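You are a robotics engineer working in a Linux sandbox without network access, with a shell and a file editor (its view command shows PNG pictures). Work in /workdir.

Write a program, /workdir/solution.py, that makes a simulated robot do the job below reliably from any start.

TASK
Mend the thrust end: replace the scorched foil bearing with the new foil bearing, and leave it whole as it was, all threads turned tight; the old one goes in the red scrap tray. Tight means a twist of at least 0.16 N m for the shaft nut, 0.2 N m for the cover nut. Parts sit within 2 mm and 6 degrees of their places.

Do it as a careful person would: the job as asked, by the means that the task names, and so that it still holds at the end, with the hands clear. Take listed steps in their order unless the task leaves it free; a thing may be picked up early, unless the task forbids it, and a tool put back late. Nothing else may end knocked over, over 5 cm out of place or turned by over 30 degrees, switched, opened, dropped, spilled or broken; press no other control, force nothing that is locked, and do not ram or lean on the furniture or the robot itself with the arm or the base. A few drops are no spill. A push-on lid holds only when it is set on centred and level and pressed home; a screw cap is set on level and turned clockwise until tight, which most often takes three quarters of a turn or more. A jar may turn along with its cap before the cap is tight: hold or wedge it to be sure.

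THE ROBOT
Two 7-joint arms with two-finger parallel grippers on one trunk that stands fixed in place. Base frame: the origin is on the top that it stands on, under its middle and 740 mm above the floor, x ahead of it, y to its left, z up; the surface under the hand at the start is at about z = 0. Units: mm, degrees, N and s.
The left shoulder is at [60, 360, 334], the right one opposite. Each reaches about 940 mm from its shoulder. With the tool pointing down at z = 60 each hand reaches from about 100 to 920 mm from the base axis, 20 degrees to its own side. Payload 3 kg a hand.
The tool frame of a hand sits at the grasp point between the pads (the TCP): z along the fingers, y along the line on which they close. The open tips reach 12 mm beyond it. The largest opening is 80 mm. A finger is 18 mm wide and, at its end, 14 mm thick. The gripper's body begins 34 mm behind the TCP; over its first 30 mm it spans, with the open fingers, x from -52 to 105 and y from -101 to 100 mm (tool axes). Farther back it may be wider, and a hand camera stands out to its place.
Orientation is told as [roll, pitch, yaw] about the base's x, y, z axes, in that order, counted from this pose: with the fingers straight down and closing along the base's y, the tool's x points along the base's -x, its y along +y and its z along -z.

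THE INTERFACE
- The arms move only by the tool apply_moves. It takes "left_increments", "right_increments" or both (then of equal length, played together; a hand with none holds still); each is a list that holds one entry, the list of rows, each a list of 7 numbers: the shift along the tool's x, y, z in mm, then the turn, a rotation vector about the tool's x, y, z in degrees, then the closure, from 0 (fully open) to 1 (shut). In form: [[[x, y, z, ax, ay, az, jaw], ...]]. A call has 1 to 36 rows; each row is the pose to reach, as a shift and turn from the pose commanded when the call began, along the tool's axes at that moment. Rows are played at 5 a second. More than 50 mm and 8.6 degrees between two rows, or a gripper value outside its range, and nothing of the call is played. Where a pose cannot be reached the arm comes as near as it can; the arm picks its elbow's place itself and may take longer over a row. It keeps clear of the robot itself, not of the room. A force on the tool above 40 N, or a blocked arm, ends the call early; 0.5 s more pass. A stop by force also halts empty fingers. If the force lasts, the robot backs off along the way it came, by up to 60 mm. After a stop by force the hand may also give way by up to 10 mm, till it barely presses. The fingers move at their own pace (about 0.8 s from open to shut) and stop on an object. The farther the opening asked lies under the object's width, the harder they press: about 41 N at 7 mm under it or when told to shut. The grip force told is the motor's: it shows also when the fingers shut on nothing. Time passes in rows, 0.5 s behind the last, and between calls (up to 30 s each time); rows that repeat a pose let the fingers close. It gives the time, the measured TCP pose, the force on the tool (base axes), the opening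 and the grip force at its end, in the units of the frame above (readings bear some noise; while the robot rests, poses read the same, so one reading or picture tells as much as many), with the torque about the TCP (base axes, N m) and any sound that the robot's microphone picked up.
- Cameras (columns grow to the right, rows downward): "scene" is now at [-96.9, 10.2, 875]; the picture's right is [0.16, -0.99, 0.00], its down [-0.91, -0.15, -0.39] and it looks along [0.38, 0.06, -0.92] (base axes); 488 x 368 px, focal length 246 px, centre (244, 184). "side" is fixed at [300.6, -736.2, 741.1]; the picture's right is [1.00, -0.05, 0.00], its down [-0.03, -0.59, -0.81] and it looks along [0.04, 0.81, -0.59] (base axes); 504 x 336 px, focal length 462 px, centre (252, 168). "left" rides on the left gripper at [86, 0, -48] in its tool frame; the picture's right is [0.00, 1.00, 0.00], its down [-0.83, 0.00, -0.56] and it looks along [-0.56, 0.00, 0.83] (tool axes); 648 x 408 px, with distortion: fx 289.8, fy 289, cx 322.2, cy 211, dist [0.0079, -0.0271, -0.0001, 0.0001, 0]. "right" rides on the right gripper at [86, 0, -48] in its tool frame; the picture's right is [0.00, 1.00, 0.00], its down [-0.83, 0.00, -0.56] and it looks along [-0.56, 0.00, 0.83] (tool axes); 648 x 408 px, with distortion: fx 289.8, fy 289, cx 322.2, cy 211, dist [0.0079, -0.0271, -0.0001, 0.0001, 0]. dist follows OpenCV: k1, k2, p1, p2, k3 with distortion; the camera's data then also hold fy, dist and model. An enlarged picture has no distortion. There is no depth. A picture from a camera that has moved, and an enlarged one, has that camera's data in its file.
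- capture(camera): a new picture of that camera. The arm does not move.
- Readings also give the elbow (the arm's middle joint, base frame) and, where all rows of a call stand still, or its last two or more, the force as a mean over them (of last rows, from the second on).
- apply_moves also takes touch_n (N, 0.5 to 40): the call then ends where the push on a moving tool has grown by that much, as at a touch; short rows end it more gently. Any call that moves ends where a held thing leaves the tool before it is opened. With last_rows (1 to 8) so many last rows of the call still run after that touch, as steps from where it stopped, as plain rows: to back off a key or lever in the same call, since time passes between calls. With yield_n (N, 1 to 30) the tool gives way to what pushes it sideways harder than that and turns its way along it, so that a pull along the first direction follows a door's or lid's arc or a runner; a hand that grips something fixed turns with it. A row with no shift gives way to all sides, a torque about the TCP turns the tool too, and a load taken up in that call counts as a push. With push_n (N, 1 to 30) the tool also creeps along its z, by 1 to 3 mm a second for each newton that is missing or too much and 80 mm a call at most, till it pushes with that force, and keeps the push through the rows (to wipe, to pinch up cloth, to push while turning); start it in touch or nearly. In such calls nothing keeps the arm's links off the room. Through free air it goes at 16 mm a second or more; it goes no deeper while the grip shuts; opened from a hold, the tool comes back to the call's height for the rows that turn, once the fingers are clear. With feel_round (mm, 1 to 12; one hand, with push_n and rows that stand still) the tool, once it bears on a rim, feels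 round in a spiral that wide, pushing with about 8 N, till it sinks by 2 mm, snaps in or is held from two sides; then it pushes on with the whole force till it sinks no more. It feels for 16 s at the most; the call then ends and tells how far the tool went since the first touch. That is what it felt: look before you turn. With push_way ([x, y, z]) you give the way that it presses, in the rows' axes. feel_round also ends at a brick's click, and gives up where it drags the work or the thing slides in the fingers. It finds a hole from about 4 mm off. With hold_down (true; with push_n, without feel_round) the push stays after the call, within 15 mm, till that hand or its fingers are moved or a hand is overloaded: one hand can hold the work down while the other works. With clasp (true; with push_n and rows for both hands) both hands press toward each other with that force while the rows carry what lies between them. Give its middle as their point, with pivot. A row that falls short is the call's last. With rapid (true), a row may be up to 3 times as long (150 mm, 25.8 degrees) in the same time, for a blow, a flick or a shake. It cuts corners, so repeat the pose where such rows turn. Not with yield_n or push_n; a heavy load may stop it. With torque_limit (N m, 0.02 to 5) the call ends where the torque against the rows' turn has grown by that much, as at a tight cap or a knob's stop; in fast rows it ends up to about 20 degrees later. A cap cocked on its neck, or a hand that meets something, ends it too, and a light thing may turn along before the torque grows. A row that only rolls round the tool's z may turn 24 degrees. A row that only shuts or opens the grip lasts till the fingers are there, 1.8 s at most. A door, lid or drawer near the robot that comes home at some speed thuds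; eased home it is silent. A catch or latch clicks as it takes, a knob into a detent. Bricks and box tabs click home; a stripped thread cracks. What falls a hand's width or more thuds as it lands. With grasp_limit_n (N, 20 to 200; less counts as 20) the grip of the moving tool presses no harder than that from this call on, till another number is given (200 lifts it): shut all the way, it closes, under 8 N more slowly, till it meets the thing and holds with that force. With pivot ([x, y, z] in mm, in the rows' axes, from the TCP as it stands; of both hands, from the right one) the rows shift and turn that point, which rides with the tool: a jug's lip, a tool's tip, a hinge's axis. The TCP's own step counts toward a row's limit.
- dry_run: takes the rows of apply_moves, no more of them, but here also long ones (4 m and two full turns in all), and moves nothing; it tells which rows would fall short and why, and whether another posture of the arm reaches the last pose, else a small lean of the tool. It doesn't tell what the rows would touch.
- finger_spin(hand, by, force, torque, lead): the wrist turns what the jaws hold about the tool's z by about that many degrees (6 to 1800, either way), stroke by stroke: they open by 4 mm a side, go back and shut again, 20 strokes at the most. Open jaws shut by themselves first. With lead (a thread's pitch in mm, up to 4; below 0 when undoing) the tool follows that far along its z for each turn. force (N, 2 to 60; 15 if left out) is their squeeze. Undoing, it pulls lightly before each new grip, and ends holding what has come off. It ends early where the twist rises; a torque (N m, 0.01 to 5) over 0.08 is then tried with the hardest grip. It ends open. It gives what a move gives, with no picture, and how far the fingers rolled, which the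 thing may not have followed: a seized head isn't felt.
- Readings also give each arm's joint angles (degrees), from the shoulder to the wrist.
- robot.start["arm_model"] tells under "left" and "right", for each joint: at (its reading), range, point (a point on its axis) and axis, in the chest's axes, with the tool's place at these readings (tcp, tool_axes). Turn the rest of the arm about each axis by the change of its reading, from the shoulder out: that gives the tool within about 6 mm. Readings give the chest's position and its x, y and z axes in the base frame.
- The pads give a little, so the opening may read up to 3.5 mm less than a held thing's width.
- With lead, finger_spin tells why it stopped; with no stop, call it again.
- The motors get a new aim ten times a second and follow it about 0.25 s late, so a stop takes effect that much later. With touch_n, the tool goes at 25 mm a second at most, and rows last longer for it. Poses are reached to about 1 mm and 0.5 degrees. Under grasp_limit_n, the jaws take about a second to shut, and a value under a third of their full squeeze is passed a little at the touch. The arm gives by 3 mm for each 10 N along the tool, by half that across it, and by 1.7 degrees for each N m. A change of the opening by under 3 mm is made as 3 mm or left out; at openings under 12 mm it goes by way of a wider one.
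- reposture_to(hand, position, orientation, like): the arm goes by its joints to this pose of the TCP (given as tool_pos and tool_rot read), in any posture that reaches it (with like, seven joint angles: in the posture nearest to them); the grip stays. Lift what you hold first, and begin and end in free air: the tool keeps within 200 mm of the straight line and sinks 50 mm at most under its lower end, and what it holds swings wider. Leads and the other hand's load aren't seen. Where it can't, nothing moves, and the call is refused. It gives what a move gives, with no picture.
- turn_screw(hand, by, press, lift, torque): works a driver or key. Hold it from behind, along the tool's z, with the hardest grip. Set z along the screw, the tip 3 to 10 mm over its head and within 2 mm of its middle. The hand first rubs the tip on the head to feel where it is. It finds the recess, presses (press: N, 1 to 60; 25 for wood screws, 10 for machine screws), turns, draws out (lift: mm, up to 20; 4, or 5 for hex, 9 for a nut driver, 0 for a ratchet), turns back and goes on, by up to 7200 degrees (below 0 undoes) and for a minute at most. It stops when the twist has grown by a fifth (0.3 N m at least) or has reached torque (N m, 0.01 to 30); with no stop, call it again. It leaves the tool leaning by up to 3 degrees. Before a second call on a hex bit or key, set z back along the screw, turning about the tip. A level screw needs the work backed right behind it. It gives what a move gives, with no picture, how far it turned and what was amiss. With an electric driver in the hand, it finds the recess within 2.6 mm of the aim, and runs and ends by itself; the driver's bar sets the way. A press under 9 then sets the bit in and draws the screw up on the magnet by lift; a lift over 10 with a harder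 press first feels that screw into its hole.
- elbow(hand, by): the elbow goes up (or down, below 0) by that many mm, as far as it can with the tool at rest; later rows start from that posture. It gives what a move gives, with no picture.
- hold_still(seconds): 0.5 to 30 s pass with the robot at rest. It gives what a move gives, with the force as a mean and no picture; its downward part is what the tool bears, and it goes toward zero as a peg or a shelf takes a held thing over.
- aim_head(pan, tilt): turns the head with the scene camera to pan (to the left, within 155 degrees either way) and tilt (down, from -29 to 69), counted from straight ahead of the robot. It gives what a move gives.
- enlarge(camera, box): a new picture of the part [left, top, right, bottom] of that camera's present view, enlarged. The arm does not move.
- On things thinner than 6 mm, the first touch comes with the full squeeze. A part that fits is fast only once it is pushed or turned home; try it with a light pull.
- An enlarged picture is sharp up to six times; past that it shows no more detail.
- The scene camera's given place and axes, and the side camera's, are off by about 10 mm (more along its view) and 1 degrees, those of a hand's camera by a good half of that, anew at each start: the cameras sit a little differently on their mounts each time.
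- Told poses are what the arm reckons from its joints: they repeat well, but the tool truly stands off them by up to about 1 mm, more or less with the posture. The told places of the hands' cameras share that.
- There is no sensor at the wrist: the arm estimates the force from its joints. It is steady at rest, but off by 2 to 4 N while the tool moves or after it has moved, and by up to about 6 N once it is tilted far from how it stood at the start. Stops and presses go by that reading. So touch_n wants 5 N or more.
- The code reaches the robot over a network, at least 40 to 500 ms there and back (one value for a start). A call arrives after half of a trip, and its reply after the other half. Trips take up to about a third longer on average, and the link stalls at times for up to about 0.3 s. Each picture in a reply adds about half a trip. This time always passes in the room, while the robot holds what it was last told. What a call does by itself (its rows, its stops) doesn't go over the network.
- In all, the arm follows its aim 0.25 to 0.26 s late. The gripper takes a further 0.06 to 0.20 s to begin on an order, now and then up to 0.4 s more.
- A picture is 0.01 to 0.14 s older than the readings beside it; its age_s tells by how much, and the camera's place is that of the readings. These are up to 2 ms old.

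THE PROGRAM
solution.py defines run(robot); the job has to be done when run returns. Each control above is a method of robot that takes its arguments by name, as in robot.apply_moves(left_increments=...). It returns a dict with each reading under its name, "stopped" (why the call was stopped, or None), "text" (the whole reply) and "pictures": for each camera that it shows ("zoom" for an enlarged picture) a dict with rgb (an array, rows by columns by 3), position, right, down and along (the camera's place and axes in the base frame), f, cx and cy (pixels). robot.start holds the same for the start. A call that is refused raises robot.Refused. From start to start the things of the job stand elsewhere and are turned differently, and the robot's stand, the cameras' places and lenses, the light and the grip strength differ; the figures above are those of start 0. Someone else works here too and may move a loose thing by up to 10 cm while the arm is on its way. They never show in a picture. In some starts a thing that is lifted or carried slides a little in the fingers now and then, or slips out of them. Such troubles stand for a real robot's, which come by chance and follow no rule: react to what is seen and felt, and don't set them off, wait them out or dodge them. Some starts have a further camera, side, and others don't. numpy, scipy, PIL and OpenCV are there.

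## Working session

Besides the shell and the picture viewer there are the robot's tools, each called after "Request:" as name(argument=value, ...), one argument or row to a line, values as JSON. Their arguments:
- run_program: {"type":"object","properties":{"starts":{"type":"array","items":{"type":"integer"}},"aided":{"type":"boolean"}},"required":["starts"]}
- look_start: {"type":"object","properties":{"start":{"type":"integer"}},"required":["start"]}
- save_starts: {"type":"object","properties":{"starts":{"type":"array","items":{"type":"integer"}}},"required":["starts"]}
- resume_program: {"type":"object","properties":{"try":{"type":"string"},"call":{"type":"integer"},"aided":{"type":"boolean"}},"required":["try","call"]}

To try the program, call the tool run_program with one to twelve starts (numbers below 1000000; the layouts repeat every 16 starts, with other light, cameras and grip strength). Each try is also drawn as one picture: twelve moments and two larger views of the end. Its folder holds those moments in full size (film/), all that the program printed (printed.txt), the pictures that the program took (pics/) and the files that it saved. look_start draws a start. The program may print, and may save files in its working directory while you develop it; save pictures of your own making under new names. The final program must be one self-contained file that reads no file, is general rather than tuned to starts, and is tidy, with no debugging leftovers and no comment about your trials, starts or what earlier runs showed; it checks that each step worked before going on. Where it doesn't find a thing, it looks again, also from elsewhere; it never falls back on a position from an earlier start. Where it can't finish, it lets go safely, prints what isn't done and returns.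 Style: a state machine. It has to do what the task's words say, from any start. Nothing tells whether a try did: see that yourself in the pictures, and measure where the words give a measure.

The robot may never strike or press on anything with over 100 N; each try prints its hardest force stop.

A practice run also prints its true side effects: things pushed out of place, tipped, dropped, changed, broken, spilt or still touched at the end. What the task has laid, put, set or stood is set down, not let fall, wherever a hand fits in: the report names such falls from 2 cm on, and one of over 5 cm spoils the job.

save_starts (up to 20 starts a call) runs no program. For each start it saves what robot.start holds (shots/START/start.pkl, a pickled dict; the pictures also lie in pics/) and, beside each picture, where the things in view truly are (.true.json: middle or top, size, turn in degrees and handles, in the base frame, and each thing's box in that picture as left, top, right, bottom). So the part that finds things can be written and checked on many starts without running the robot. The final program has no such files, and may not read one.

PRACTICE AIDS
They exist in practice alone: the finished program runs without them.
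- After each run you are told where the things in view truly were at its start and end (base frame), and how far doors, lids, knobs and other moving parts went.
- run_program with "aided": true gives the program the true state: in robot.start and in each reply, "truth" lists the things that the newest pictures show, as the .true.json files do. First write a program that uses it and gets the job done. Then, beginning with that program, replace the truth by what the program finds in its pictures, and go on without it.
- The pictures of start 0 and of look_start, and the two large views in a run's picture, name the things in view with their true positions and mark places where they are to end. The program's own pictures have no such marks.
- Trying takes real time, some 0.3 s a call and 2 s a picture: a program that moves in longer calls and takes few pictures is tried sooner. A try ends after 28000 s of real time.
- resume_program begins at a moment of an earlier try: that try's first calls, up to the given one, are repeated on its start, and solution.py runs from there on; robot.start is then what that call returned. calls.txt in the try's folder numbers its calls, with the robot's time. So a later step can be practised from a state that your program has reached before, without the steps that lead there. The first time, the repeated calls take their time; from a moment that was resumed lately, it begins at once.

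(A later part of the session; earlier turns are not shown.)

```bash
cd /workdir; cat dev/src/20_shapes.py dev/src/30_bench.py
```

```text
# ------------------------------------------------------------------ shapes, and fitting them to pictures

def arc(radius, z, x=0.0, y=0.0, start=0.0, end=360.0):
    count = max(int((end - start) / 360 * (28 + 2.5 * radius)), 3)
    return radius * direction(np.linspace(start, end, count)) + [x, y, z]


def rounded(corners, z):
    """Closed outline around a ring of (x, y, radius) circles, in steps of about 2 mm."""
    rim = np.vstack([arc(r, z, x, y) for x, y, r in corners])
    rim = rim[cv2.convexHull(rim[:, :2].astype(np.float32), returnPoints=False)[:, 0]]
    rim = np.vstack([rim, rim[:1]])
    along = np.r_[0, np.cumsum(np.linalg.norm(np.diff(rim, axis=0), axis=1))]
    steps = np.linspace(0, along[-1], int(along[-1] / 2))
    return np.column_stack([np.interp(steps, along, c) for c in rim.T])


class Shape:
    """A turned body, given by its (radius, height) profile, with further visible lines on it.

    `paint` lists (colour, inner radius, outer radius, height) of the rings by which it is spotted.
    """
    CELL = 0.1

    def __init__(self, profile, lines=(), paint=(), is_round=True):
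        self.profile, self.paint, self.is_round = np.array(profile, float), paint, is_round
        lines = [arc(r, z) for r, z in profile if r > 0] + list(lines)
        self.points = np.vstack([(line[1:] + line[:-1]) / 2 for line in lines])
        self.tangents = np.vstack([np.diff(line, axis=0) for line in lines])
        self.radius, self.height = gap(self.points, (0, 0)).max(), self.points[:, 2].max()
        section = np.zeros((int(self.height / self.CELL) + 9, int(self.radius / self.CELL) + 9), np.uint8)
        cv2.fillPoly(section, [np.round(self.profile / self.CELL).astype(np.int32) + [0, 4]], 1)
        self.section = cv2.erode(section, disc(2)) > 0

    def contains(self, points):
        row = np.clip(points[..., 2] / self.CELL + 4.5, 0, self.section.shape[0] - 1).astype(int)
        column = np.minimum(gap(points, (0, 0)) / self.CELL + 0.5, self.section.shape[1] - 1).astype(int)
        return self.section[row, column]

    def outline(self, frame, view):
        """The edge points that the view shows of this shape, and their normals in the picture."""
        eye = frame.inward(view.camera.place)
        points, tangents = [self.points], [self.tangents]
        for (r, z0), (r1, z1) in zip(self.profile[:-1], self.profile[1:]):
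            if r == r1 and z0 - z1 > 3 and gap(eye, (0, 0)) > 1.5 * r:
                heights = np.arange(z1 + 0.5, z0, max(1.0, (z0 - z1) / 16))[:, None] * UP
                for side in (-1, 1):
                    points.append(r * direction(heading(eye) + side * np.degrees(np.arccos(r / gap(eye, (0, 0))))) + heights)
                    tangents.append(np.tile(UP, (len(heights), 1)))
        points, tangents = np.vstack(points), np.vstack(tangents)
        sight = (eye - points) / np.linalg.norm(eye - points, axis=1, keepdims=True)
        rays = points[:, None] + sight[:, None] * np.geomspace(0.5, 70, 60)[:, None]
        seen = ~self.contains(rays).any(1) & view.shows(frame.outward(points))
        if view.tool is not None:
            x, y, z = np.moveaxis(view.tool.inward(frame.outward(rays)), -1, 0)
            seen &= ~((abs(x) < 9.5) & (abs(y) > view.opening / 2 - 0.3) & (z < 12.5)
                      & (abs(y) < view.opening / 2 + 15)).any(1)
        points, tangents = frame.outward(points[seen]), tangents[seen] @ frame.axes.T
        along = view.project(points + 0.02 * tangents) - view.project(points)
        along /= np.linalg.norm(along, axis=1, keepdims=True) + 1e-12
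        return points, np.column_stack([-along[:, 1], along[:, 0]])


STUD_OFFSET = 53.0
STUD_TOP, SHAFT_TOP, HOUSING_TOP, HOUSING_RADIUS = 146.2, 116.8, 70.0, 66.0
PLATE_HALF, PLATE_TOP = 85.0, 8.0
TRAY_HALF, TRAY_RIM, TRAY_FLOOR = np.array([65.0, 60.0]), 35.0, 4.0


def thumb_nut(bore, colour):
    profile = [(bore + 1, 0), (bore, 1), (bore, 14), (bore + 1, 15), (12, 15), (13, 14), (13, 6), (8, 6), (8, 0)]
    return Shape(profile, paint=[(colour, 6, 11, 15)])


def foil_bearing(marks, colour):
    profile = [(7.6, 0), (7.6, 30), (25, 30), (25, 16), (17.5, 16), (17.5, 0)]
    return Shape(profile, [arc(r, 30) for r in marks], [(colour, 12, 23, 30)])


def tray_rim(inset):
    x, y = TRAY_HALF - 12
    return rounded([(sx * x, sy * y, 12 - inset) for sx in (-1, 1) for sy in (-1, 1)], TRAY_RIM)


COVER_NUT, SHAFT_NUT = thumb_nut(3.3, "dark"), thumb_nut(4.3, "brass")
OLD_BEARING, NEW_BEARING = foil_bearing((10.9, 14.8, 18.1, 21.1, 24.0), "grey"), foil_bearing((10.9, 24.0), "green")
RUNNER = Shape([(7.3, 0), (7.3, 19), (8.3, 20), (11, 20), (12, 19), (12, 6), (26, 6), (27, 5), (27, 1), (26, 0)],
               paint=[("dark", 0, 11, 20), ("grey", 15, 25, 6)])
COVER = Shape([(0, 50), (0, 80), (11.5, 80), (12.9, 78.5), (12.9, 58), (0, 58)],
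              [rounded([(-STUD_OFFSET, 0, 13), (0, 0, 35), (STUD_OFFSET, 0, 13)], 58),
               arc(3.5, 58, -STUD_OFFSET), arc(3.5, 58, STUD_OFFSET)],
              [("dark", 0, 10, 80), ("blue", 22, 32, 58)], is_round=False)
TRAY = Shape([(0, 0), (0, TRAY_FLOOR)], [tray_rim(0), tray_rim(4)], [("red", 0, 70, 28)], is_round=False)


def match(view, points, normals, pivot, moves, blur):
    """How well the outline lies on edges after each of the moves (shift and small turn about pivot)."""
    if len(points) < 20:
        return np.zeros(len(moves))
    turns = Rotation.from_rotvec(moves[:, 3:], degrees=True).as_matrix()
    moved = (points - pivot) @ turns.transpose(0, 2, 1) + (pivot + moves[:, :3])[:, None]
    xx, xy, yy = np.moveaxis(view.sample(view.edges(blur), moved), -1, 0)
    nx, ny = normals.T.astype(np.float32)
    across = np.maximum(xx * nx * nx + 2 * xy * nx * ny + yy * ny * ny, 0)
    strength = np.sqrt(across) - np.sqrt(np.maximum(xx + yy - across, 0))
    return np.sqrt(np.clip(strength, 0, 0.8)).mean(1)


def fit(views, shape, frame, span, axes=np.eye(3)):
    """Best frame of the shape near `frame`, and how well it matches (0 to 0.9).

    span: how far to search along and about `axes`, in mm and degrees; zero holds that freedom.
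    """
    span = np.array(span, float)
    per_mm = np.r_[1, 1, 1, [np.degrees(1 / shape.radius)] * 3]
    random = np.random.default_rng(0)

    def best_moves(moves, width, stride):
        """The moves in order of merit, with edges blurred to about `width` mm, and the best frame."""
        pivot = frame.outward(shape.height * UP)
        in_base = np.hstack([moves[:, :3] @ axes.T, moves[:, 3:] @ axes.T])
        scores = np.zeros(len(moves))
        for view, (points, normals) in zip(views, outlines):
            blur = float(np.clip(1.4 ** np.round(np.log(width / view.pixel_size(pivot)) / np.log(1.4)), 1, 8))
            for k in range(0, len(moves), 2000):
                scores[k:k + 2000] += match(view, points[::stride], normals[::stride], pivot, in_base[k:k + 2000], blur)
        order = np.argsort(-scores)
        shift, spin = in_base[order[0], :3], turn(in_base[order[0], 3:])
        best = Frame(pivot + shift + spin @ (frame.place - pivot), spin @ frame.axes)
        return moves[order], best, scores[order[0]] / len(views)

    step = 0.7
    while np.prod(2 * np.floor(span / per_mm / step) + 1) > 9000:
        step *= 1.15
    outlines = [shape.outline(frame, view) for view in views]
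    grid = lattice(*[np.arange(-n, n + 1) for n in np.floor(span / per_mm / step)]) * per_mm * step
    _, frame, score = best_moves(grid, 0.6 * step, 3)
    for width in (0.4 * step, 0.12):
        outlines = [shape.outline(frame, view) for view in views]
        mean, spread = np.zeros(6), np.diag((per_mm * 2 * width * (span > 0)) ** 2)
        for _ in range(9):
            moves = np.vstack([mean, random.multivariate_normal(mean, spread, 40 * np.count_nonzero(span) + 1)])
            moves, best, score = best_moves(moves * (span > 0), width, 2 if width > 0.12 else 1)
            elite = moves[:len(moves) // 6 + 1]
            spread = 0.3 * spread + 0.7 * (elite - mean).T @ (elite - mean) / len(elite)
            mean = elite.mean(0)
        frame = best
    return frame, score


# ------------------------------------------------------------------ the bench top

CELL = 2.5
BENCH_LOW, BENCH_HIGH = np.array([-60.0, -700.0]), np.array([780.0, 700.0])
BENCH_SHAPE = tuple(((BENCH_HIGH - BENCH_LOW) / CELL).astype(int))
CELLS = np.dstack([BENCH_LOW + CELL * np.dstack(np.indices(BENCH_SHAPE)), np.zeros(BENCH_SHAPE)])
TALLEST = 300.0
MARGINS = (3, 6, 10, 15, 22, 30)


def cell_of(points):
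    index = np.round((np.asarray(points)[..., :2] - BENCH_LOW) / CELL).astype(int)
    return np.clip(index[..., 0], 0, BENCH_SHAPE[0] - 1), np.clip(index[..., 1], 0, BENCH_SHAPE[1] - 1)


def ring_mean(image, inner, outer):
    reach = int(outer / CELL)
    radii = CELL * np.hypot(*(np.indices((2 * reach + 1,) * 2) - reach))
    kernel = ((radii >= inner) & (radii <= outer)).astype(np.float32)
    return cv2.filter2D(image, -1, kernel / kernel.sum(), borderType=cv2.BORDER_CONSTANT)


def spot(views, shape, support=0.0, within=True, count=4):
    """Likely places of a shape that stands at height `support`, by its colours, the best first."""
    around = shape.radius + 12 if support < PLATE_TOP else 1.5 * PLATE_HALF
    scores = []
    for view in views:
        colours = view.colours()
        score = 0.4 + 0.6 * np.minimum(ring_mean(view.sample(colours["top"], CELLS), around, around + 20) / 0.35, 1)
        for colour, inner, outer, z in shape.paint:
            score *= ring_mean(view.sample(colours[colour], CELLS + (support + z) * UP), inner, outer)
        scores.append(score * within)
    best, votes = np.max(scores, 0), sum(cv2.dilate(score, disc(5)) for score in scores)
    places = []
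    for _ in range(count):
        near = gap(CELLS, CELLS.reshape(-1, 3)[votes.argmax()]) < 25
        if (best * near).max() < 0.2:
            break
        places.append(CELLS.reshape(-1, 3)[(best * near).argmax()] + support * UP)
        votes[gap(CELLS, places[-1]) < 2 * shape.radius + 15] = 0
    return places


def carve(views, known):
    """Where the top is bare, and how high unknown things may stand on it.

    Space is empty wherever some view looks through it at the bare top or at one of the `known` point clouds.
    """
    cells = CELLS[::2, ::2]
    levels = np.arange(0, TALLEST + 1, 15)
    bare = np.zeros(BENCH_SHAPE, bool)
    empty = np.zeros((len(levels), *cells.shape[:2]), bool)
    for view in views:
        top = cv2.morphologyEx(view.colours()["top"], cv2.MORPH_OPEN, disc(4))
        bare |= view.sample(top, CELLS) > 0.5
        clear = top.copy()
        for cloud in known:
            if view.shows(cloud).any():
                cv2.fillConvexPoly(clear, cv2.convexHull(view.project(cloud).astype(np.int32)), 1.0)
        clear = cv2.dilate(clear, disc(2))
        for k, z in enumerate(levels):
            empty[k] |= view.sample(clear, cells + z * UP) > 0.5
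    empty[-1] = True
    heights = cv2.medianBlur(levels[empty.argmax(0)].astype(np.float32), 3)
    return bare, np.kron(heights, np.ones((2, 2), np.float32))
```

```bash
cd /workdir; cat dev/src/40_arm.py dev/src/50_room.py
```

```text
# ------------------------------------------------------------------ the arms

MOST_ROWS = 36
WIDEST = 80.0
ROLL_RANGE = 150.0
GIVE_ALONG, GIVE_ACROSS = 0.3, 0.15     # mm that the arm gives for each newton


class Trouble(Exception):
    """A step did not work; the text says what was seen or felt."""


def pose_at(place, yaw, lean=(0, 0)):
    return np.array([*place, yaw, *lean], float)


def at_height(pose, z):
    return np.array([*pose[:2], z, *pose[3:]])


def tool_axes(poses):
    lean = np.concatenate([poses[..., 4:], np.zeros_like(poses[..., :1])], -1)
    return turn(lean) @ turn(poses[..., 3:4] * UP) @ TOOL_DOWN


def pose_of(tool, near_yaw):
    hinge = np.cross(tool.axes[:, 2], UP)
    sine = np.linalg.norm(hinge)
    lean = hinge / max(sine, 1e-12) * np.degrees(np.arctan2(sine, -tool.axes[2, 2]))
    yaw = heading((turn(-lean) @ tool.axes @ TOOL_DOWN)[:, 0])
    return pose_at(tool.place, yaw + 360 * np.round((near_yaw - yaw) / 360), lean[:2])


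def hand_points(opening):
    """The underside of fingers, palm, camera and flange, in tool axes."""
    finger = [(x, side * (opening / 2 + y), z) for x in (-9, 0, 9) for side in (-1, 1)
              for y, z in ((0, 12), (7, 12), (14, 12), (20, -10), (27, -25))]
    length = np.linspace(-101, 101, 35)
    flange = lattice(np.arange(-45, 46, 5.0), np.arange(-45, 46, 5.0), [-108])
    return np.vstack([finger, lattice(np.linspace(-23, 23, 9), length, [-34]), lattice([-29, 29], length, [-70]),
                      lattice(np.linspace(-53, -27, 6), np.linspace(-18, 18, 7), [-45]),
                      lattice(np.linspace(70, 108, 7), np.linspace(-14, 14, 5), [-50]),
                      lattice(np.linspace(27, 70, 8), [-4, 4], [-72]),
                      flange[(gap(flange, (0, 0)) < 48) & (abs(flange[:, 0]) > 25)]])


class Arm:
    """One arm with its hand and camera. `aim` is the pose last commanded, `pose` the one last measured."""

    def __init__(self, robot, name):
        start = robot.start
        self.robot, self.name, self.side = robot, name, 1 if name == "right" else -1
        model = start["arm_model"][name]
        self.shoulder = Frame(start["chest position"], np.transpose(start["chest axes"])).outward(model["point"][0])
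        self.wrist_middle = np.mean(model["range"][6])
        self.read(start)
        self.aim, self.opening = self.pose.copy(), WIDEST
        self.first_tool, self.first_picture = self.tool, start["pictures"][name]
        self.mount, self.calibrated = NO_MOUNT, False
        self.load = None

    def read(self, reply):
        value = lambda key: np.array(reply[f"{self.name}_{key}"], float)
        axes = Rotation.from_euler("xyz", value("tool_rot"), degrees=True).as_matrix() @ TOOL_DOWN
        self.tool = Frame(value("tool_pos"), axes)
        self.pose = pose_of(self.tool, self.azimuth(self.tool.place) - self.side * value("joint angles")[6])
        self.force, self.twist, self.width = value("contact_force"), value("ft_torque")[2], value("gripper_width")

    def azimuth(self, place):
        return heading(np.asarray(place)[:2] - self.shoulder[:2])

    def middle_yaw(self, place):
        return self.azimuth(place) - self.side * self.wrist_middle

    def stances(self, place, pitches=(0,)):
        """Poses at a place for all yaws of the wrist, each pitched about the line on which the fingers close."""
        yaw, pitch = lattice(self.middle_yaw(place) + np.arange(-ROLL_RANGE, ROLL_RANGE + 1, 10), pitches).T
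        return np.column_stack([np.tile(place, (len(yaw), 1)), yaw, pitch[:, None] * direction(yaw + 90)[:, :2]])

    def body(self, poses, opening):
        """Points of hand, load, wrist and forearm for each of the poses."""
        points = hand_points(opening)
        if self.load is not None:
            points = np.vstack([points, self.load.in_hand.outward(self.load.underside)])
        axes = tool_axes(poses)
        hand = points @ axes.transpose(0, 2, 1) + poses[:, None, :3]
        inward, aside = lattice(np.arange(0, 301, 25.0), np.linspace(-1, 1, 9)).T
        back = direction(heading((self.shoulder - poses[:, :3]).T))[:, None]
        wrist = ((poses[:, :3] - 152 * axes[:, :, 2])[:, None] + inward[:, None] * back
                 + (aside * np.interp(inward, (0, 50), (50, 130)))[:, None] * np.cross(UP, back)
                 + 0.5 * np.maximum(inward - 160, 0)[:, None] * UP)
        return np.concatenate([hand, wrist], 1)

    def stretch(self, poses):
        """Distance from the shoulder to the wrist's centre."""
        top = poses[:, :3] - 207 * tool_axes(poses)[:, :, 2] - self.shoulder
        return np.hypot(gap(top, (0, 0)) - 88, top[:, 2])

    def path(self, start, goals, step, angle):
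        """Poses through the goals, swinging round the shoulder, at most `step` mm and `angle` degrees apart."""
        poses = []
        for goal in goals:
            a, b = (np.array([gap(p, self.shoulder), self.azimuth(p), *p[2:]]) for p in (start, goal))
            change = b - a
            length = np.linalg.norm([change[0], np.radians(change[1]) * max(a[0], b[0]), change[2]])
            count = int(np.ceil(max(length / step, (abs(change[3]) + np.hypot(*change[4:])) / angle, 1e-3)))
            for radius, azimuth, *rest in a + change * np.arange(1, count + 1)[:, None] / count:
                poses.append(np.array([*(self.shoulder + radius * direction(azimuth))[:2], *rest]))
            start = goal
        return poses

    def rows(self, poses):
        base = Frame(self.aim[:3], tool_axes(self.aim))
        rows, last = [], np.zeros(3)
        for pose in poses:
            vector = Rotation.from_matrix(base.axes.T @ tool_axes(pose)).as_rotvec(degrees=True)
            axis = vector / max(np.linalg.norm(vector), 1e-9)
            last = vector + 360 * axis * np.round((last - vector) @ axis / 360)
            rows.append(np.round([*base.inward(pose[:3]), *last, 1 - self.opening / WIDEST], 4).tolist())
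        return {f"{self.name}_increments": [rows]}

    def reaches(self, goals):
        for coarseness in (1, 1.5, 2.5, 4):
            poses = self.path(self.aim, goals, 50 * coarseness, 15 * coarseness)
            if len(poses) <= MOST_ROWS:
                break
        try:
            return "every row is in reach" in self.robot.dry_run(**self.rows(poses))["text"]
        except self.robot.Refused:
            return False

    def play(self, poses, **options):
        """Run through the poses. True if a touch that was asked for ended the run; any other stop is Trouble."""
        for first in range(0, len(poses), MOST_ROWS):
            part = poses[first:first + MOST_ROWS]
            reply = self.robot.apply_moves(**self.rows(part), **options)
            self.read(reply)
            stop = reply["stopped"]
            if stop and "as much as was asked" in reply["text"]:
                self.aim = at_height(part[-1], self.pose[2])
                return True
            if stop or "out of reach" in reply["text"]:
                self.aim = self.pose.copy()
                raise Trouble(f"the {self.name} arm stopped short: {stop or 'out of reach'}")
            self.aim = self.pose.copy() if "push_n" in options else part[-1].copy()
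        return False

    def move(self, *goals, step=None):
        poses = self.path(self.aim, goals, step or (30 if self.load else 45), 8.2)
        self.play(poses + poses[-1:])
        self.aim += 0.25 * (self.pose - self.aim) * (step is None)

    def shift_height(self, change, step=2.0):
        self.move(at_height(self.aim, self.aim[2] + change), step=step)

    def feel_down(self, z, touch=8, step=1.4):
        """Go straight down to z, slowly. True if the tool met something first."""
        return self.play(self.path(self.aim, [at_height(self.aim, z)], step, 8.2), touch_n=touch)

    def set_opening(self, opening):
        self.opening = opening
        self.play([self.aim, self.aim])

    def roll(self, yaw, opening):
        """Bring the fingers to the opening, then roll the hand to the yaw."""
        self.opening = opening
        poses = self.path(self.aim, [pose_at(self.aim[:3], yaw, self.aim[4:])], 1, 23.5)
        self.play([self.aim] + poses + poses[-1:])

    def look(self, point=None, radius=None):
        """A view from the hand: whole, or enlarged to about `radius` mm round a point."""
        if point is None:
            reply = self.robot.capture(camera=self.name)
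        else:
            lens = View(self.first_picture, self.mount)
            point = self.first_tool.outward(self.tool.inward(point))
            half = lens.size / 2 * np.clip(radius / lens.pixel_size(point) / (lens.size[1] / 2), 1 / 6, 1)
            middle = np.clip(lens.project(point), half, lens.size - half)
            reply = self.robot.enlarge(camera=self.name, box=[int(v) for v in (*(middle - half), *(middle + half))])
        return View(reply["pictures"][self.name if point is None else "zoom"], self.mount, self.tool, self.width)


# ------------------------------------------------------------------ what stands where, and ways round it

TIGHT, SEATED, HELD, LOOSE, SCRAPPED, LOST = "tight", "seated", "held", "loose", "scrapped", "lost"
ON_FIXTURE = (TIGHT, SEATED)


class Part:
    """A part of the job.

    seat: its foot in the fixture's frame; entry: the foot's height where it first meets its post;
    grip: the grasp point's height over its foot; width, opening: the fingers on it and clear of it;
    twist: how tight it has to be, if it is a nut.
    """

    def __init__(self, name, shape, seat, entry, grip, width, opening, twist=None, status=None):
        self.name, self.shape, self.seat, self.entry = name, shape, np.array(seat, float), entry
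        self.grip, self.width, self.opening, self.twist = grip, width, opening, twist
        self.status = status or (TIGHT if twist else SEATED)
        self.frame = self.in_hand = self.carrier = None
        self.thread_start = self.seat[2] + 7.5
        self.underside = np.vstack([arc(r, 0) for r in np.arange(shape.radius, 0, -12)])


def distance_to_segment(points, a, b):
    along = np.clip((points - a) @ (b - a) / ((b - a) @ (b - a)), 0, 1)
    return np.linalg.norm(points - a - along[..., None] * (b - a), axis=-1)


class Room:
    """The bench as known so far. It judges hand poses by the room they leave and finds the ways between them."""

    def __init__(self, arms, head, parts):
        self.parts = parts
        self.fixture = self.tray = None
        self.bare = np.zeros(BENCH_SHAPE, bool)
        self.unknown = np.full(BENCH_SHAPE, TALLEST, np.float32)
        self.robot_parts = [(np.zeros(3), 100 * UP, 55), (100 * UP, np.array(head, float), 30)]
        for arm in arms:
            foot = arm.shoulder * [1, 1, 0]
            self.robot_parts += [(foot, arm.shoulder + 40 * UP, 65), (foot + [0, 0, 45], foot + [-70, 0, 45], 92)]
        self.by_robot = self.robot_gap(CELLS) < 75

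    def robot_gap(self, points):
        return np.min([distance_to_segment(points, a, b) - radius for a, b, radius in self.robot_parts], 0)

    def survey(self, views):
        def block(frame, half, top):
            return frame.outward(lattice([-half[0], half[0]], [-half[1], half[1]], [0, top]))

        known = [block(part.frame, [part.shape.radius + 3] * 2, part.shape.height) for part in self.loose_parts()]
        if self.tray:
            known.append(block(self.tray, TRAY_HALF + 3, TRAY_RIM))
        if self.fixture:
            known.append(np.vstack([block(self.fixture, [PLATE_HALF] * 2, 15), block(self.fixture, (68, 35), 152),
                                    self.fixture.outward(arc(HOUSING_RADIUS + 3, HOUSING_TOP))]))
        self.bare, self.unknown = carve(views, known)
        self.unknown[self.by_robot | (CELLS[..., 0] < 30)] = 0

    def loose_parts(self):
        return [part for part in self.parts if part.status in (LOOSE, SCRAPPED)]

    def heights(self, without=None):
        heights = self.unknown.copy()

        def rise(where, z):
            heights[where] = np.maximum(heights[where], z)

        if self.fixture:
            x, y, _ = np.moveaxis(abs(self.fixture.inward(CELLS)), -1, 0)
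            rise(np.maximum(x, y) < PLATE_HALF, PLATE_TOP)
            rise(np.hypot(x - PLATE_HALF + 13, y - PLATE_HALF + 13) < 10, PLATE_TOP + 9)
            rise(np.hypot(x, y) < HOUSING_RADIUS, HOUSING_TOP)
            rise(np.hypot(x, y) < 8, SHAFT_TOP)
            rise(np.hypot(x - STUD_OFFSET, y) < 4, STUD_TOP)
        if self.tray:
            inside = (TRAY_HALF - abs(self.tray.inward(CELLS)[..., :2])).min(-1)
            rise((inside > 0) & (inside < 8), TRAY_RIM)
        for part in self.parts:
            if part is not without and part.frame and part.status not in (HELD, LOST):
                points = part.frame.outward(part.shape.points)
                mask = np.zeros(BENCH_SHAPE, np.uint8)
                cv2.fillConvexPoly(mask, cv2.convexHull(np.column_stack(cell_of(points)[::-1]).astype(np.int32)), 1)
                rise(mask > 0, points[:, 2].max())
        return heights

    def margins(self, body, floor, without):
        """For each pose's body, the largest of MARGINS by which it clears all that stands higher than `floor`."""
        heights, cells = self.heights(without), cell_of(body)
        margins = np.zeros(len(body))
        for margin in MARGINS:
            under = cv2.dilate(heights, disc(margin / CELL))[cells]
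            margins[((body[..., 2] > under + 2) | (under <= floor + 1)).all(1)] = margin
        return margins

    def clear_height(self, arm, poses, opening):
        """The height of the grasp point at which the arm passes over everything in all of these poses."""
        poses = np.array(poses)
        body = arm.body(poses, opening)
        under = cv2.dilate(self.heights(), disc(15 / CELL))[cell_of(body)]
        return (under - body[..., 2] + poses[:, None, 2]).max() + 18

    def route(self, arm, goal):
        """Up, across and down to the goal."""
        start = arm.aim
        if gap(start, goal) < 4 and abs(start[3:] - goal[3:]).max() < 3:
            return [goal]
        level = self.clear_height(arm, [start] + arm.path(start, [goal], 15, 8), max(arm.opening, arm.width))
        return [at_height(start, max(level, start[2])), at_height(goal, max(level, goal[2])), goal]

    def choose(self, arm, poses, costs, opening, floor=0.0, without=None, tries=30, least_margin=3):
        """The best of the poses that leaves room round the hand and that the arm can get to from above, or None."""
        body = arm.body(poses, opening)
        margins, stretch = self.margins(body, floor, without), arm.stretch(poses)
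        costs = (costs + np.interp(margins, (3, 10, 30), (60, 22, 0)) + 0.03 * abs(poses[:, 3] - arm.aim[3])
                 + 0.7 * np.maximum(65 - self.robot_gap(body[:, ::5]).min(1), 0)
                 + np.maximum(215 - stretch, 0) + np.maximum(stretch - 690, 0))
        costs[(margins < least_margin) | (stretch < 185) | (stretch > 730) | (body[..., 2].min(1) < floor - 25)] = np.inf
        for _ in range(tries):
            best = costs.argmin()
            if np.isinf(costs[best]):
                break
            pose = poses[best]
            if arm.reaches(self.route(arm, at_height(pose, pose[2] + 110)) + [pose]):
                return pose
            costs[(abs(poses - pose) <= [20, 20, 20, 12, 7, 7]).all(1)] += 15
            costs[best] = np.inf
        return None

    def free_spots(self, part, arms):
        """Bare places to stand a part on, near the fixture and well within the reach of these arms."""
        cells, radius = CELLS[::4, ::4], part.shape.radius
        room, headroom = (CELL * cv2.distanceTransform(free.astype(np.uint8), cv2.DIST_L2, 5)[::4, ::4]
                          for free in (self.bare, self.unknown < 45))
        good = (room > radius + 25) & (gap(cells, self.fixture.place) > 135 + radius) & (self.robot_gap(cells) > 120)
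        good &= gap(cells, self.tray.place) > 120 + radius
        for other in self.loose_parts():
            good &= gap(cells, other.frame.place) > radius + other.shape.radius + 50
        for arm in arms:
            good &= (gap(cells, arm.shoulder) > 290) & (gap(cells, arm.shoulder) < 600)
        costs = (gap(cells, self.fixture.place) + 1.5 * np.maximum(radius + 90 - headroom, 0)
                 + 1.5 * np.maximum(200 - self.robot_gap(cells), 0))
        while good.any():
            place = cells[good][costs[good].argmin()]
            good &= gap(cells, place) > 45
            yield place
```

```bash
cd /workdir; cat dev/base.py dev/t7.py; cat dev/ylib.py; cat dev/mont.py
```

```text
import pickle, json, glob, sys, time, os
import numpy as np
np.set_printoptions(precision=2,suppress=True,linewidth=170)
for _f in sorted(glob.glob('/workdir/dev/src/*.py')): exec(compile(open(_f).read(),_f,'exec'))
def loadpic(path):
    d=json.load(open(path+'.json')); d['rgb']=cv2.imread(path+'.png')[:,:,::-1].copy(); return d
def toolof(pic):
    A=np.column_stack([pic[k] for k in('right','down','along')]); M=np.array([[0,1,0],[-.8264,0,-.5632],[-.5632,0,.8264]]).T
    R=Rotation.from_matrix(A@M.T).as_matrix(); return Frame(np.array(pic['position'])-R@[86,0,-48],R)
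def draw(view,items,scale=1):
    im=cv2.resize(view.rgb[:,:,::-1].copy(),None,fx=scale,fy=scale)
    for shape,fr in items:
        for p in view.project(shape.outline(fr,view)[0]): cv2.circle(im,tuple(int(c) for c in np.round(((p+.5)*scale-.5)*16)),14,(255,0,255),-1,cv2.LINE_AA,4)
    return im
def sheet(ims,cols,name='a.png',W=None):
    W=W or 1920//cols; H=int(W*411/648); o=[]
    for i in ims:
        k=min(W/i.shape[1],H/i.shape[0]); i=cv2.resize(i,None,fx=k,fy=k,interpolation=cv2.INTER_AREA); b=np.zeros((H,W,3),np.uint8); b[:i.shape[0],:i.shape[1]]=i[:H,:W]; o.append(b)
    while len(o)%cols: o.append(np.zeros_like(o[0]))
    cv2.imwrite('/workdir/pics/'+name,np.vstack([np.hstack(o[r:r+cols]) for r in range(0,len(o),cols)]))
from base import *
def calibrate(views,items,m):
    C=items[0][1].place
    shift=np.zeros(3)
    for span in (18,2.5):
        obs=[]
        for v in views:
            v=v.remounted(m)
            for shape,fr in items:
                G=Frame(C+[*shift[:2],0],turn(shift[2]*UP))@Frame(-C); g=G@fr
                if not v.shows(g.outward(shape.height*UP),25): continue
                f,sc=fit([v],shape,g,[span,span,0,0,0,0])
                obs.append((v,fr.outward(shape.height*UP),v.project(f.outward(shape.height*UP)),sc))
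        def res(x):
            G=Frame(C+[*x[6:8],0],turn(x[8]*UP))@Frame(-C)
            return np.r_[np.concatenate([(v.remounted(x[:6]).project(G.outward(p))-uv)*v.pixel_size(p) for v,p,uv,sc in obs]),x[:3]*.02,x[3:6]*.15]
        o=least_squares(res,np.r_[m,shift],loss='soft_l1',f_scale=.3); m,shift=o.x[:6],o.x[6:]
    return m,shift,o.fun[:-6],[o[3] for o in obs]
ims=[];cal={}
for f in sorted(glob.glob('../runs/018_start*/log.pkl')):
    L=pickle.load(open(f,'rb')); T={t['name']:t for e in L for t in e['truth']}
    V=[View(e['pic']) for e in L[:3]]; t=time.time()
    C=np.array(T['thrust cover']['centre'])*[1,1,0]; B=np.array(T['new foil bearing']['centre'])*[1,1,0]; S=np.array(T['thrust scrap']['top'])*[1,1,0]
    c=spot(V,COVER,70); 
    F=Frame(C,turn(-90*UP))
    m,sh,r,sc=calibrate([View(e['pic']) for e in L[3:]],[(COVER,F@Frame(70*UP)),(COVER_NUT,F@Frame([53,0,128])),(COVER_NUT,F@Frame([-53,0,128]))],NO_MOUNT)
    V=[v.remounted(m) for v in V]; b=spot(V,NEW_BEARING); s=spot(V,TRAY); cal[f]=(m,C+[*sh[:2],0],sh[2])
    print(f[8:19],'F',c[0]-C,len(c),'B',b[0]-B,len(b),'S',s[0]-S,len(s),'m',m,sh,r.std().round(2),abs(r).max().round(2),np.min(sc).round(2),round(time.time()-t,1))
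    box=lambda c,h,z:lattice([-h,h],[-h,h],[0,z])+c
    bare,H=carve(V,[np.vstack([box(C,82,15),box(C,70,70),lattice([-30,30],[-70,70],[155])+C]),box(B,28,32),box(S,70,37)])
    im=cv2.applyColorMap((H*.85).astype(np.uint8),cv2.COLORMAP_JET); im[bare]=(60,100,150)
    Lf=T['leaflet']; P=Frame(np.array(Lf['centre'])*[1,1,0],turn(Lf['yaw']*UP)).outward(np.array([[210,96,0],[210,-96,0],[-210,-96,0],[-210,96,0]]))
    cv2.polylines(im,[np.array(cell_of(P)).T[:,::-1].astype(np.int32)],True,(255,255,255))
    ims.append(im[::-1,::-1])
sheet(ims,3); pickle.dump(cal,open('cal1.pkl','wb'))
import numpy as np, cv2, pickle, re, time
from scipy.spatial.transform import Rotation
np.set_printoptions(precision=2,suppress=True,linewidth=150)
DOWN=np.diag([-1.,1.,-1.])
def turn(v): return Rotation.from_rotvec(v,degrees=True).as_matrix()
def axes_of(p): return turn([p[4],p[5],0])@turn([0,0,p[3]])@DOWN
def pose(p,yaw,lean=(0,0)): return np.array([*p,yaw,*lean],float)
def extra(r):
    return [l[:250] for l in r['text'].split('\n') if not re.match(r'(time_s|left_|right_|chest|head pan|left joints|right joints|stops so far)',l)] or ''
class Arm:
    def __init__(s,robot,h):
        s.robot,s.h=robot,h; s.sg=1 if h=='right' else -1; s.sh=np.array([60,-360.*s.sg]); s.jaw=0; s.read(robot.start)
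    def read(s,r):
        s.r=r; p=np.array(r[s.h+'_tool_pos']); s.q=r[s.h+'_joint angles']
        s.R=Rotation.from_euler('xyz',r[s.h+'_tool_rot'],degrees=True).as_matrix()@DOWN
        z=-s.R[:,2]; ax=np.array([-z[1],z[0],0]); n=np.linalg.norm(ax); lean=ax/max(n,1e-9)*np.degrees(np.arctan2(n,z[2]))
        M=turn(-lean)@s.R@DOWN; y=np.degrees(np.arctan2(M[1,0],M[0,0])); g=s.az(p)-s.sg*s.q[6]
        s.p=pose(p,y+360*round((g-y)/360),lean[:2]); s.F=np.array(r[s.h+'_contact_force']); s.Tz=r[s.h+'_ft_torque'][2]; s.w=r[s.h+'_gripper_width']
    def az(s,p): return np.degrees(np.arctan2(p[1]-s.sh[1],p[0]-s.sh[0]))
    def mid(s,p): return s.az(p)+45*s.sg
    def between(s,a,b,step=40,astep=8):
        def pol(p): return np.array([np.hypot(*(p[:2]-s.sh)),s.az(p),*p[2:]])
        A,B=pol(a),pol(b); d=B-A
        L=np.hypot(np.hypot(d[0],d[2]),np.radians(d[1])*max(A[0],B[0]))
        n=int(max(1,np.ceil(L/step),np.ceil((abs(d[3])+np.hypot(d[4],d[5]))/astep)))
        Q=A+d*np.arange(1,n+1)[:,None]/n
        return [np.array([*(s.sh+q[0]*np.array([np.cos(np.radians(q[1])),np.sin(np.radians(q[1]))])),*q[2:]]) for q in Q]
    def path(s,pts,**k):
        out=[];a=s.p
        for b in pts: out+=s.between(a,b,**k); a=b
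        return out
    def rows(s,P): return [[*map(float,s.R.T@(p[:3]-s.p[:3])),*map(float,Rotation.from_matrix(s.R.T@axes_of(p)).as_rotvec(degrees=True)),float(s.jaw)] for p in P]
    def play(s,rows,**k):
        r=s.robot.apply_moves(**{s.h+'_increments':[rows]},**k); s.read(r)
        if extra(r): print('   ',extra(r))
        return r
    def go(s,*pts,hold=0,step=40,**k):
        P=s.path(pts,step=step); P+=[P[-1]]*hold
        while P: r=s.play(s.rows(P[:36]),**k); P=P[36:]
        return r
    def dry(s,*pts): return s.robot.dry_run(**{s.h+'_increments':[s.rows(s.path(pts,step=150,astep=45))]})['text']
    def zoom(s,box): return s.robot.enlarge(camera=s.h,box=box)
def truth(r,name): return [t for t in r['truth'] if name in t['name']]
import sys,cv2,glob,numpy as np,os
# usage: mont.py out cols width files...
out,cols,W=sys.argv[1],int(sys.argv[2]),int(sys.argv[3])
ims=[]
H=int(W*411/648)
for f in sys.argv[4:]:
    i=cv2.imread(f); k=min(W/i.shape[1],H/i.shape[0]); i=cv2.resize(i,None,fx=k,fy=k,interpolation=cv2.INTER_AREA)
    o=np.zeros((H+2,W+2,3),np.uint8); o[:i.shape[0],:i.shape[1]]=i[:H+2,:W+2]
    cv2.putText(o,os.path.basename(f)[:-4],(3,14),0,0.5,(0,255,255),1); ims.append(o)
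while len(ims)%cols: ims.append(np.zeros_like(ims[0]))
cv2.imwrite('/workdir/pics/'+out,np.vstack([np.hstack(ims[r:r+cols]) for r in range(0,len(ims),cols)]))
```

```bash
cd /workdir; ls runs; cat dev/e8.py | head -120; cat shots/0/pics/*scene.true.json | head -c 3000
```

```text
002_start1
003_start0
004_start0
005_start0
006_start0
007_start0
008_start0
009_start0
010_start0
011_start0
012_start0
013_start0
014_start0
014_start1
014_start2
015_start0
015_start11
015_start13
015_start14
015_start15
015_start6
015_start7
015_start8
017_start0
018_start18
018_start20
018_start21
018_start22
018_start23
018_start27
018_start28
018_start29
018_start30
018_start31
def run(robot):
    a=Arm(robot,'right')
    C=np.array([260,-30,0.])
    def Z(z): return C+[0,0,z]
    a.mv(w=34); r=a.go(Z(122),step=1,touch_n=6)
    a.turn(-190-a.q[6],v=False)
    for k in range(2):
        a.mv(w=0); r=a.turn(300,dz=.83); tr(r,'shaft'); a.mv(w=34); a.turn(-300,v=False)
    r=a.call('finger_spin',hand='right',by=720,lead=1.0,torque=0.3); tr(r,'shaft')
    print(r['text'])
    a.mv(w=34); a.turn(-100-a.q[6],v=False)
    a.go(w=0,hold=3)
    for i in range(14):
        r=a.turn(1,hold=2,step=2); print(truth(r,'shaft')[0]['yaw'])
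    for i in range(8):
        r=a.turn(4,hold=2,step=2); print(truth(r,'shaft')[0]['yaw'])
    a.go(w=34,hold=3)
    a.go(w=0,hold=3)
    for i in range(14):
        r=a.turn(-2,hold=2,step=2); print(truth(r,'shaft')[0]['yaw'])
{"time_s": 0.0, "things": [{"name": "new foil bearing", "centre": [301.0, -140.0, 15.0], "size": [50.0, 50.0, 30.0], "yaw": 56.0, "tilt": 0, "foot_top_z": [0.0, 30.0], "box": [298, 174, 312, 187]}, {"name": "thrust cover", "centre": [260.0, -30.0, 110.0], "size": [132.0, 70.0, 80.0], "yaw": -90.0, "tilt": 0, "foot_top_z": [70.0, 150.0], "box": [259, 165, 297, 190]}, {"name": "cover nut", "centre": [260.0, 23.0, 135.0], "size": [26.0, 26.0, 15.0], "yaw": -90.0, "tilt": 0, "foot_top_z": [128.0, 143.0], "box": [259, 167, 267, 175]}, {"name": "cover nut", "centre": [260.0, -83.0, 135.0], "size": [26.0, 26.0, 15.0], "yaw": -90.0, "tilt": 0, "foot_top_z": [128.0, 143.0], "box": [290, 171, 299, 179]}, {"name": "thrust scrap", "top": [205.0, 213.0, 4.0], "size": [124.0, 114.0], "yaw": -76.0}, {"name": "leaflet", "centre": [552.0, 11.0, 133.0], "size": [420.0, 193.0, 265.0], "yaw": -92.0, "tilt": 0, "foot_top_z": [0.0, 265.0], "box": [220, 57, 345, 152]}]}
```

View /workdir/start0/pics/000_scene.png

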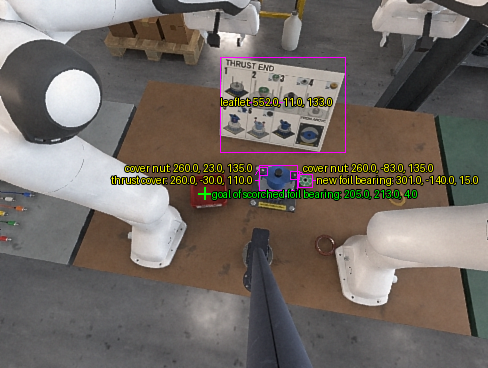

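```bash
cd /workdir; cat dev/xlib.py; for f in e9 e10 e11 e12; do echo "== $f"; cat dev/$f.py; done
```

```text
import numpy as np, cv2, pickle, re, time
from scipy.spatial.transform import Rotation as Rot
np.set_printoptions(precision=2,suppress=True,linewidth=150)
R0=np.diag([-1.,1.,-1.])
def rot(rpy): return Rot.from_euler('xyz',rpy,degrees=True).as_matrix()@R0
def yawR(y): return rot([0,0,y])
def short(r,h):
    return f"t={r['time_s']} p={r[h+'_tool_pos']} r={r[h+'_tool_rot']} F={r[h+'_contact_force']} Tz={r[h+'_ft_torque'][2]} w={r[h+'_gripper_width']} g={r[h+'_grip_force']}".replace(', ',' ')
def extra(r):
    return [l[:150] for l in r['text'].split('\n') if not re.match(r'(time_s|left_|right_|chest|head pan|left joints|right joints|stops so far)',l)] or ''
class Arm:
    def __init__(s,robot,h,jaw=None):
        s.robot,s.h=robot,h; s.sg=1 if h=='right' else -1
        s.sync(robot.start); s.v=True
        s.jaw=1-robot.start[h+'_gripper_width']/80 if jaw is None else jaw
        s.jaw=min(1,max(0,s.jaw))
    def read(s,r):
        s.r=r; s.mp=np.array(r[s.h+'_tool_pos']); s.mR=rot(r[s.h+'_tool_rot']); s.q=r[s.h+'_joint angles']
    def sync(s,r):
        s.read(r); s.p=s.mp.copy(); s.R=s.mR.copy()
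        y=r[s.h+'_tool_rot'][2]; g=s.az(s.p)-s.sg*s.q[6]; s.yaw=y+360*round((g-y)/360)
    def az(s,p): return np.degrees(np.arctan2(p[1]+360*s.sg,p[0]-60))
    def mid(s,p): return s.az(p)+45*s.sg
    def go(s,p=None,yaw=None,w=None,step=40,astep=8,hold=0,tag='',v=None,**kw):
        p=s.p if p is None else np.array(p,float); yaw=s.yaw if yaw is None else yaw
        if w is not None: s.jaw=1-w/80
        n=int(max(1,np.ceil(np.linalg.norm(p-s.p)/step),np.ceil(abs(yaw-s.yaw)/astep)))
        rows=[]
        for k in range(1,n+1):
            R=yawR(s.yaw+(yaw-s.yaw)*k/n)
            rows.append([*map(float,s.R.T@(p-s.p)*k/n),*map(float,Rot.from_matrix(s.R.T@R).as_rotvec(degrees=True)),float(s.jaw)])
        rows+= [rows[-1]]*hold
        r=s.robot.apply_moves(**{s.h+'_increments':[rows]},**kw)
        if r['stopped'] or 'push_n' in kw or 'yield_n' in kw: s.sync(r)
        else: s.read(r); s.p,s.R,s.yaw=p,yawR(yaw),yaw
        if (s.v if v is None else v) or extra(r): print(tag,'go',p,short(r,s.h),extra(r))
        if 'out of reach' in r['text']: raise RuntimeError(r['text'])
        return r
    def mv(s,*a,**k): return s.go(*a,v=False,**k)
    def turn(a,deg,dz=0,step=24,w=None,tag='',hold=0,v=True,**kw):
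        """roll about the tool z by deg (positive = clockwise seen from above)"""
        if w is not None: a.jaw=1-w/80
        n=int(np.ceil(abs(deg)/step))
        rows=[[0,0,dz*k/n,0,0,deg*k/n,a.jaw] for k in range(1,n+1)]; rows+=[rows[-1]]*hold
        r=a.robot.apply_moves(**{a.h+'_increments':[rows]},**kw)
        if r['stopped'] or 'push_n' in kw: a.sync(r)
        else: a.read(r); a.p=a.p+a.R[:,2]*dz; a.R=a.R@Rot.from_rotvec([0,0,deg],degrees=True).as_matrix(); a.yaw-=deg
        if v or extra(r): print(tag,'turn',deg,short(r,a.h),'q7',a.q[6],extra(r))
        if 'out of reach' in r['text']: raise RuntimeError(r['text'])
        return r
    def call(s,name,**kw):
        r=getattr(s.robot,name)(**kw); s.sync(r) if s.h+'_tool_pos' in r else None
        print(name,kw,short(r,s.h) if s.h+'_tool_pos' in r else '',extra(r)); return r
    def zoom(s,P,half=50,cam=None):
        c=s.mp+s.mR@np.array([86,0,-48.]); v=s.mR.T@(np.array(P)-c)
        z=v@[-.5632,0,.8264]; u=322.2+289.8*v[1]/z; w=211+289*(v@[-.8264,0,-.5632])/z
        hw=half; hh=half*408/648
        u=np.clip(u,hw,648-hw); w=np.clip(w,hh,408-hh)
        return s.robot.enlarge(camera=s.h,box=[int(u-hw),int(w-hh),int(u+hw),int(w+hh)])
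def truth(r,name):
    return [t for t in r['truth'] if name in t['name']]
def tr(r,*names):
    for t in r.get('truth',[]):
        if (any(n in t['name'] for n in names) if names else not any(n in t['name'] for n in('leaflet','scrap','seal','shim'))): print('     T',t['name'],t.get('centre'),t['size'],t['yaw'],t.get('tilt'),t.get('foot_top_z'))
== e9
def run(robot):
    a=Arm(robot,'right'); l=Arm(robot,'left')
    l.mv([450,450,420],0)
    N=np.array(min(truth(robot.start,'cover nut'),key=lambda t:t['centre'][1])['centre']); N[2]=0
    def Z(z): return N+[0,0,z]
    def nut(r): return min(truth(r,'cover nut'),key=lambda t:t['centre'][1])
    a.mv(Z(380),0); a.mv(Z(200),60,w=34); a.mv(Z(155)); a.go(Z(142.5),step=2,touch_n=8)
    robot.capture(camera='right')
    def series(n,d):
        out=[]
        for i in range(n):
            r=a.turn(d,hold=3,step=2,v=False); out.append(f"{r['right_tool_rot'][2]:.1f}/{nut(r)['yaw']:.0f}/{r['right_ft_torque'][2]:.2f}")
        print('series',d,' '.join(out))
    a.go(w=0,hold=3,grasp_limit_n=200)
    series(25,-2)
    series(25,2)
    series(15,3)
    a.go(w=34,hold=3); a.go(w=0,hold=3)
    series(25,-3)
    a.mv(w=34)
    r=a.call('finger_spin',hand='right',by=360,lead=1.0,torque=0.3); print(nut(r))
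    a.mv(w=34); a.turn(-40-a.q[6],v=False); a.go(w=0,hold=3,grasp_limit_n=200)
    series(20,-2)
== e10
def dry(a,pts):
    rows=[]; p,y=a.p,a.yaw
    for q,yy in pts:
        n=int(max(1,np.ceil(abs(yy-y)/60)))
        for k in range(1,n+1):
            R=yawR(y+(yy-y)*k/n); P=p+(np.array(q,float)-p)*k/n
            rows.append([*map(float,a.R.T@(P-a.p)),*map(float,Rot.from_matrix(a.R.T@R).as_rotvec(degrees=True)),0.2])
        p,y=np.array(q,float),yy
    return a.robot.dry_run(**{a.h+'_increments':[rows]})['text']
def run(robot):
    a=Arm(robot,'right'); l=Arm(robot,'left')
    T=robot.start['truth']; log=[]
    C=np.array(truth(robot.start,'thrust cover')[0]['centre']); C[2]=0
    B=np.array(truth(robot.start,'new foil')[0]['centre']); B[2]=0
    S=np.array(truth(robot.start,'thrust scrap')[0]['top']); S[2]=0
    def keep(tag,h,r):
        for k,v in r['pictures'].items(): log.append(dict(tag=tag,hand=h.h,pic=v,p=h.mp.copy(),R=h.mR.copy(),w=h.r[h.h+'_gripper_width'],truth=r['truth']))
    l.mv([330,620,420],0); a.mv([330,-620,420],0)
    keep('scene',a,robot.capture(camera='scene'))
    for h in (a,l):
        sg=h.sg
        h.mv([420,-350*sg,400],0); keep('survey',h,robot.capture(camera=h.h))
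        h.mv(C+[60,0,380],0); keep('survey',h,robot.capture(camera=h.h))
        if h is a:
            for k,(yaw,z) in enumerate(((-60,190),(30,240),(120,190),(210,240))):
                h.mv(C+[0,0,z],yaw,hold=1); keep('cal',h,h.zoom(C+[0,0,120],150))
        h.mv(C+[0,0,240],h.mid(C))
        msgs=set()
        for name,P,z in (('B',B,30),('S',S,35)):
            out=''
            for d in range(-150,151,50):
                y=h.mid(P)+d
                t=dry(h,[(P+[0,0,200],y),(P+[0,0,z],y)])
                out+=f" {y:.0f}:{'ok' if 'every row' in t else 'NO'}"
                if 'every row' not in t and len(msgs)<2: msgs.add(t[:260])
            print(h.h,name,P[:2],'r=%.0f'%np.hypot(P[0]-60,P[1]+360*sg),out)
        print(msgs)
        h.mv([420,-350*sg,400],0); h.mv([330,-620*sg,420],0)
    pickle.dump(log,open('log.pkl','wb'))
== e11
def run(robot):
    a=Arm(robot,'right'); l=Arm(robot,'left'); log=[]
    C=np.array(truth(robot.start,'thrust cover')[0]['centre']); C[2]=0
    # hand outline
    l.go(pose([400,300,480],-90,(-55.7,0)),hold=1)
    for y in (0,90,180,-60):
        a.go(pose([400,-130,310],y),hold=1); r=robot.capture(camera='left'); log.append(dict(pic=r['pictures']['left'],p=a.p,R=a.R,w=a.w,q=a.q))
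    pickle.dump(log,open('log.pkl','wb'))
    l.go(pose([450,450,480],0),pose([60,900,480],45))
    # tracking
    N=C+[0,-53,0]
    for T in (pose(N+[0,0,200],0),pose(N+[0,0,165],120),pose(N+[60,-100,165],30)):
        a.go(T); e=[a.p-T]
        for k in range(2): a.read(robot.hold_still(seconds=0.5)); e.append(a.p-T)
        for k in range(2): a.go(T); e.append(a.p-T)
        print('track',*[np.round(x,1) for x in e])
    T=pose(N+[0,0,165],a.mid(N)+100); a.jaw=1-34/80; a.go(T); a.go(T)
    def rel(dz=0,deg=0,step=24,hold=0,**k):
        n=int(max(1,np.ceil(abs(deg)/step),abs(dz)/5)); rows=[[0,0,dz*i/n,0,0,deg*i/n,a.jaw] for i in range(1,n+1)]
        return a.play(rows+[rows[-1]]*hold,**k)
    def tz(n=3):
        o=[a.Tz]
        for k in range(n): a.read(robot.hold_still(seconds=0.5)); o.append(a.Tz)
        return o
    for d,st in ((60,24),(60,24),(20,2),(20,2),(-20,2),(-60,24),(5,1),(5,1),(-90,24)):
        rel(deg=d,step=st); print('free',d,st,tz(),a.F)
    a.jaw=1; rel(); print('shut',tz(2)); a.jaw=1-34/80; rel(); print('open',tz(2))
    rel(dz=22.5,touch_n=10); print('down',a.p,a.F)
    def nut():
        r=robot.enlarge(camera='right',box=[250,300,400,400])
        t=[t for t in truth(r,'cover nut') if t['centre'][1]<C[1]]
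        return t[0]['yaw'] if t else None
    a.jaw=1; rel(); print('grip',a.w,a.r['right_grip_force'],a.F,tz(1),nut())
    for k in range(4): rel(deg=-5,step=1); print('undo',a.p[3].round(1),tz(1),nut())
    for k in range(9): rel(deg=5,step=1); print('do',a.p[3].round(1),tz(2),nut())
    a.jaw=1-34/80; rel(); print('open',tz(2),nut())
    for k in range(2):
        a.jaw=1; rel(); t0=tz(1); rel(deg=12,step=2); t1=tz(1); a.jaw=1-34/80; rel(); print('test',t0,t1,tz(1),nut())
    for k in range(2):
        a.jaw=1; rel(); t0=tz(1); rel(deg=48); t1=tz(1); a.jaw=1-34/80; rel(); print('fast',t0,t1,tz(1),nut())
    rel(dz=-60)
== e12
def run(robot):
    a=Arm(robot,'right'); l=Arm(robot,'left'); log=[]
    def keep(tag,h,r):
        for k,v in r['pictures'].items(): log.append(dict(tag=tag,hand=h.h,pic=v,p=h.p.copy(),R=h.R.copy(),w=h.w,truth=r['truth']))
    l.go(pose([*l.p[:2],480],0),pose([60,860,520],45))
    T={t['name']:t for t in robot.start['truth']}
    for P in (pose([420,-300,420],0),pose([420,-300,420],100),pose([420,60,420],190),pose([380,200,420],-45)):
        t=a.dry(P)
        if 'every row' not in t: print(P,t[:200]); continue
        a.go(P); r=robot.capture(camera='right'); keep('survey',a,r); T.update({t['name']:t for t in r['truth']})
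    C=np.array(T['thrust cover']['centre']); C[2]=0
    B=np.array(T['new foil bearing']['centre']); B[2]=0
    S=np.array(T['thrust scrap']['top']); S[2]=0
    for yaw,z in ((-60,260),(20,200),(110,260),(190,200)):
        a.go(pose(C+[0,0,z],yaw),hold=1); keep('cal',a,a.zoom([124,60,524,340]))
    pickle.dump(log,open('log.pkl','wb'))
    a.go(pose(C+[0,0,240],a.mid(C)))
    msgs={}
    for name,P,z in (('B',B,30),('S',S,35)):
        u=(P[:2]-a.sh)/np.linalg.norm(P[:2]-a.sh)
        for ln,lean in (('0',(0,0)),('in',15*np.array([u[1],-u[0]])),('fwd',(0,20))):
            out=''; ok=0
            for d in range(-150,151,30):
                y=a.mid(P)+d
                t=a.dry(pose(P+[0,0,200],y,lean),pose(P+[0,0,z],y,lean))
                k='ok' if 'every row' in t else 'A' if 'other arm' in t else 'B' if 'body' in t else 'S' if 'stretched' in t else 'J'
                out+=f" {y:.0f}:{k}"; ok+=k=='ok'
                if k!='ok': msgs.setdefault(k,t[:170])
            print(name,P[:2],ln,out)
            if ok>3: break
```

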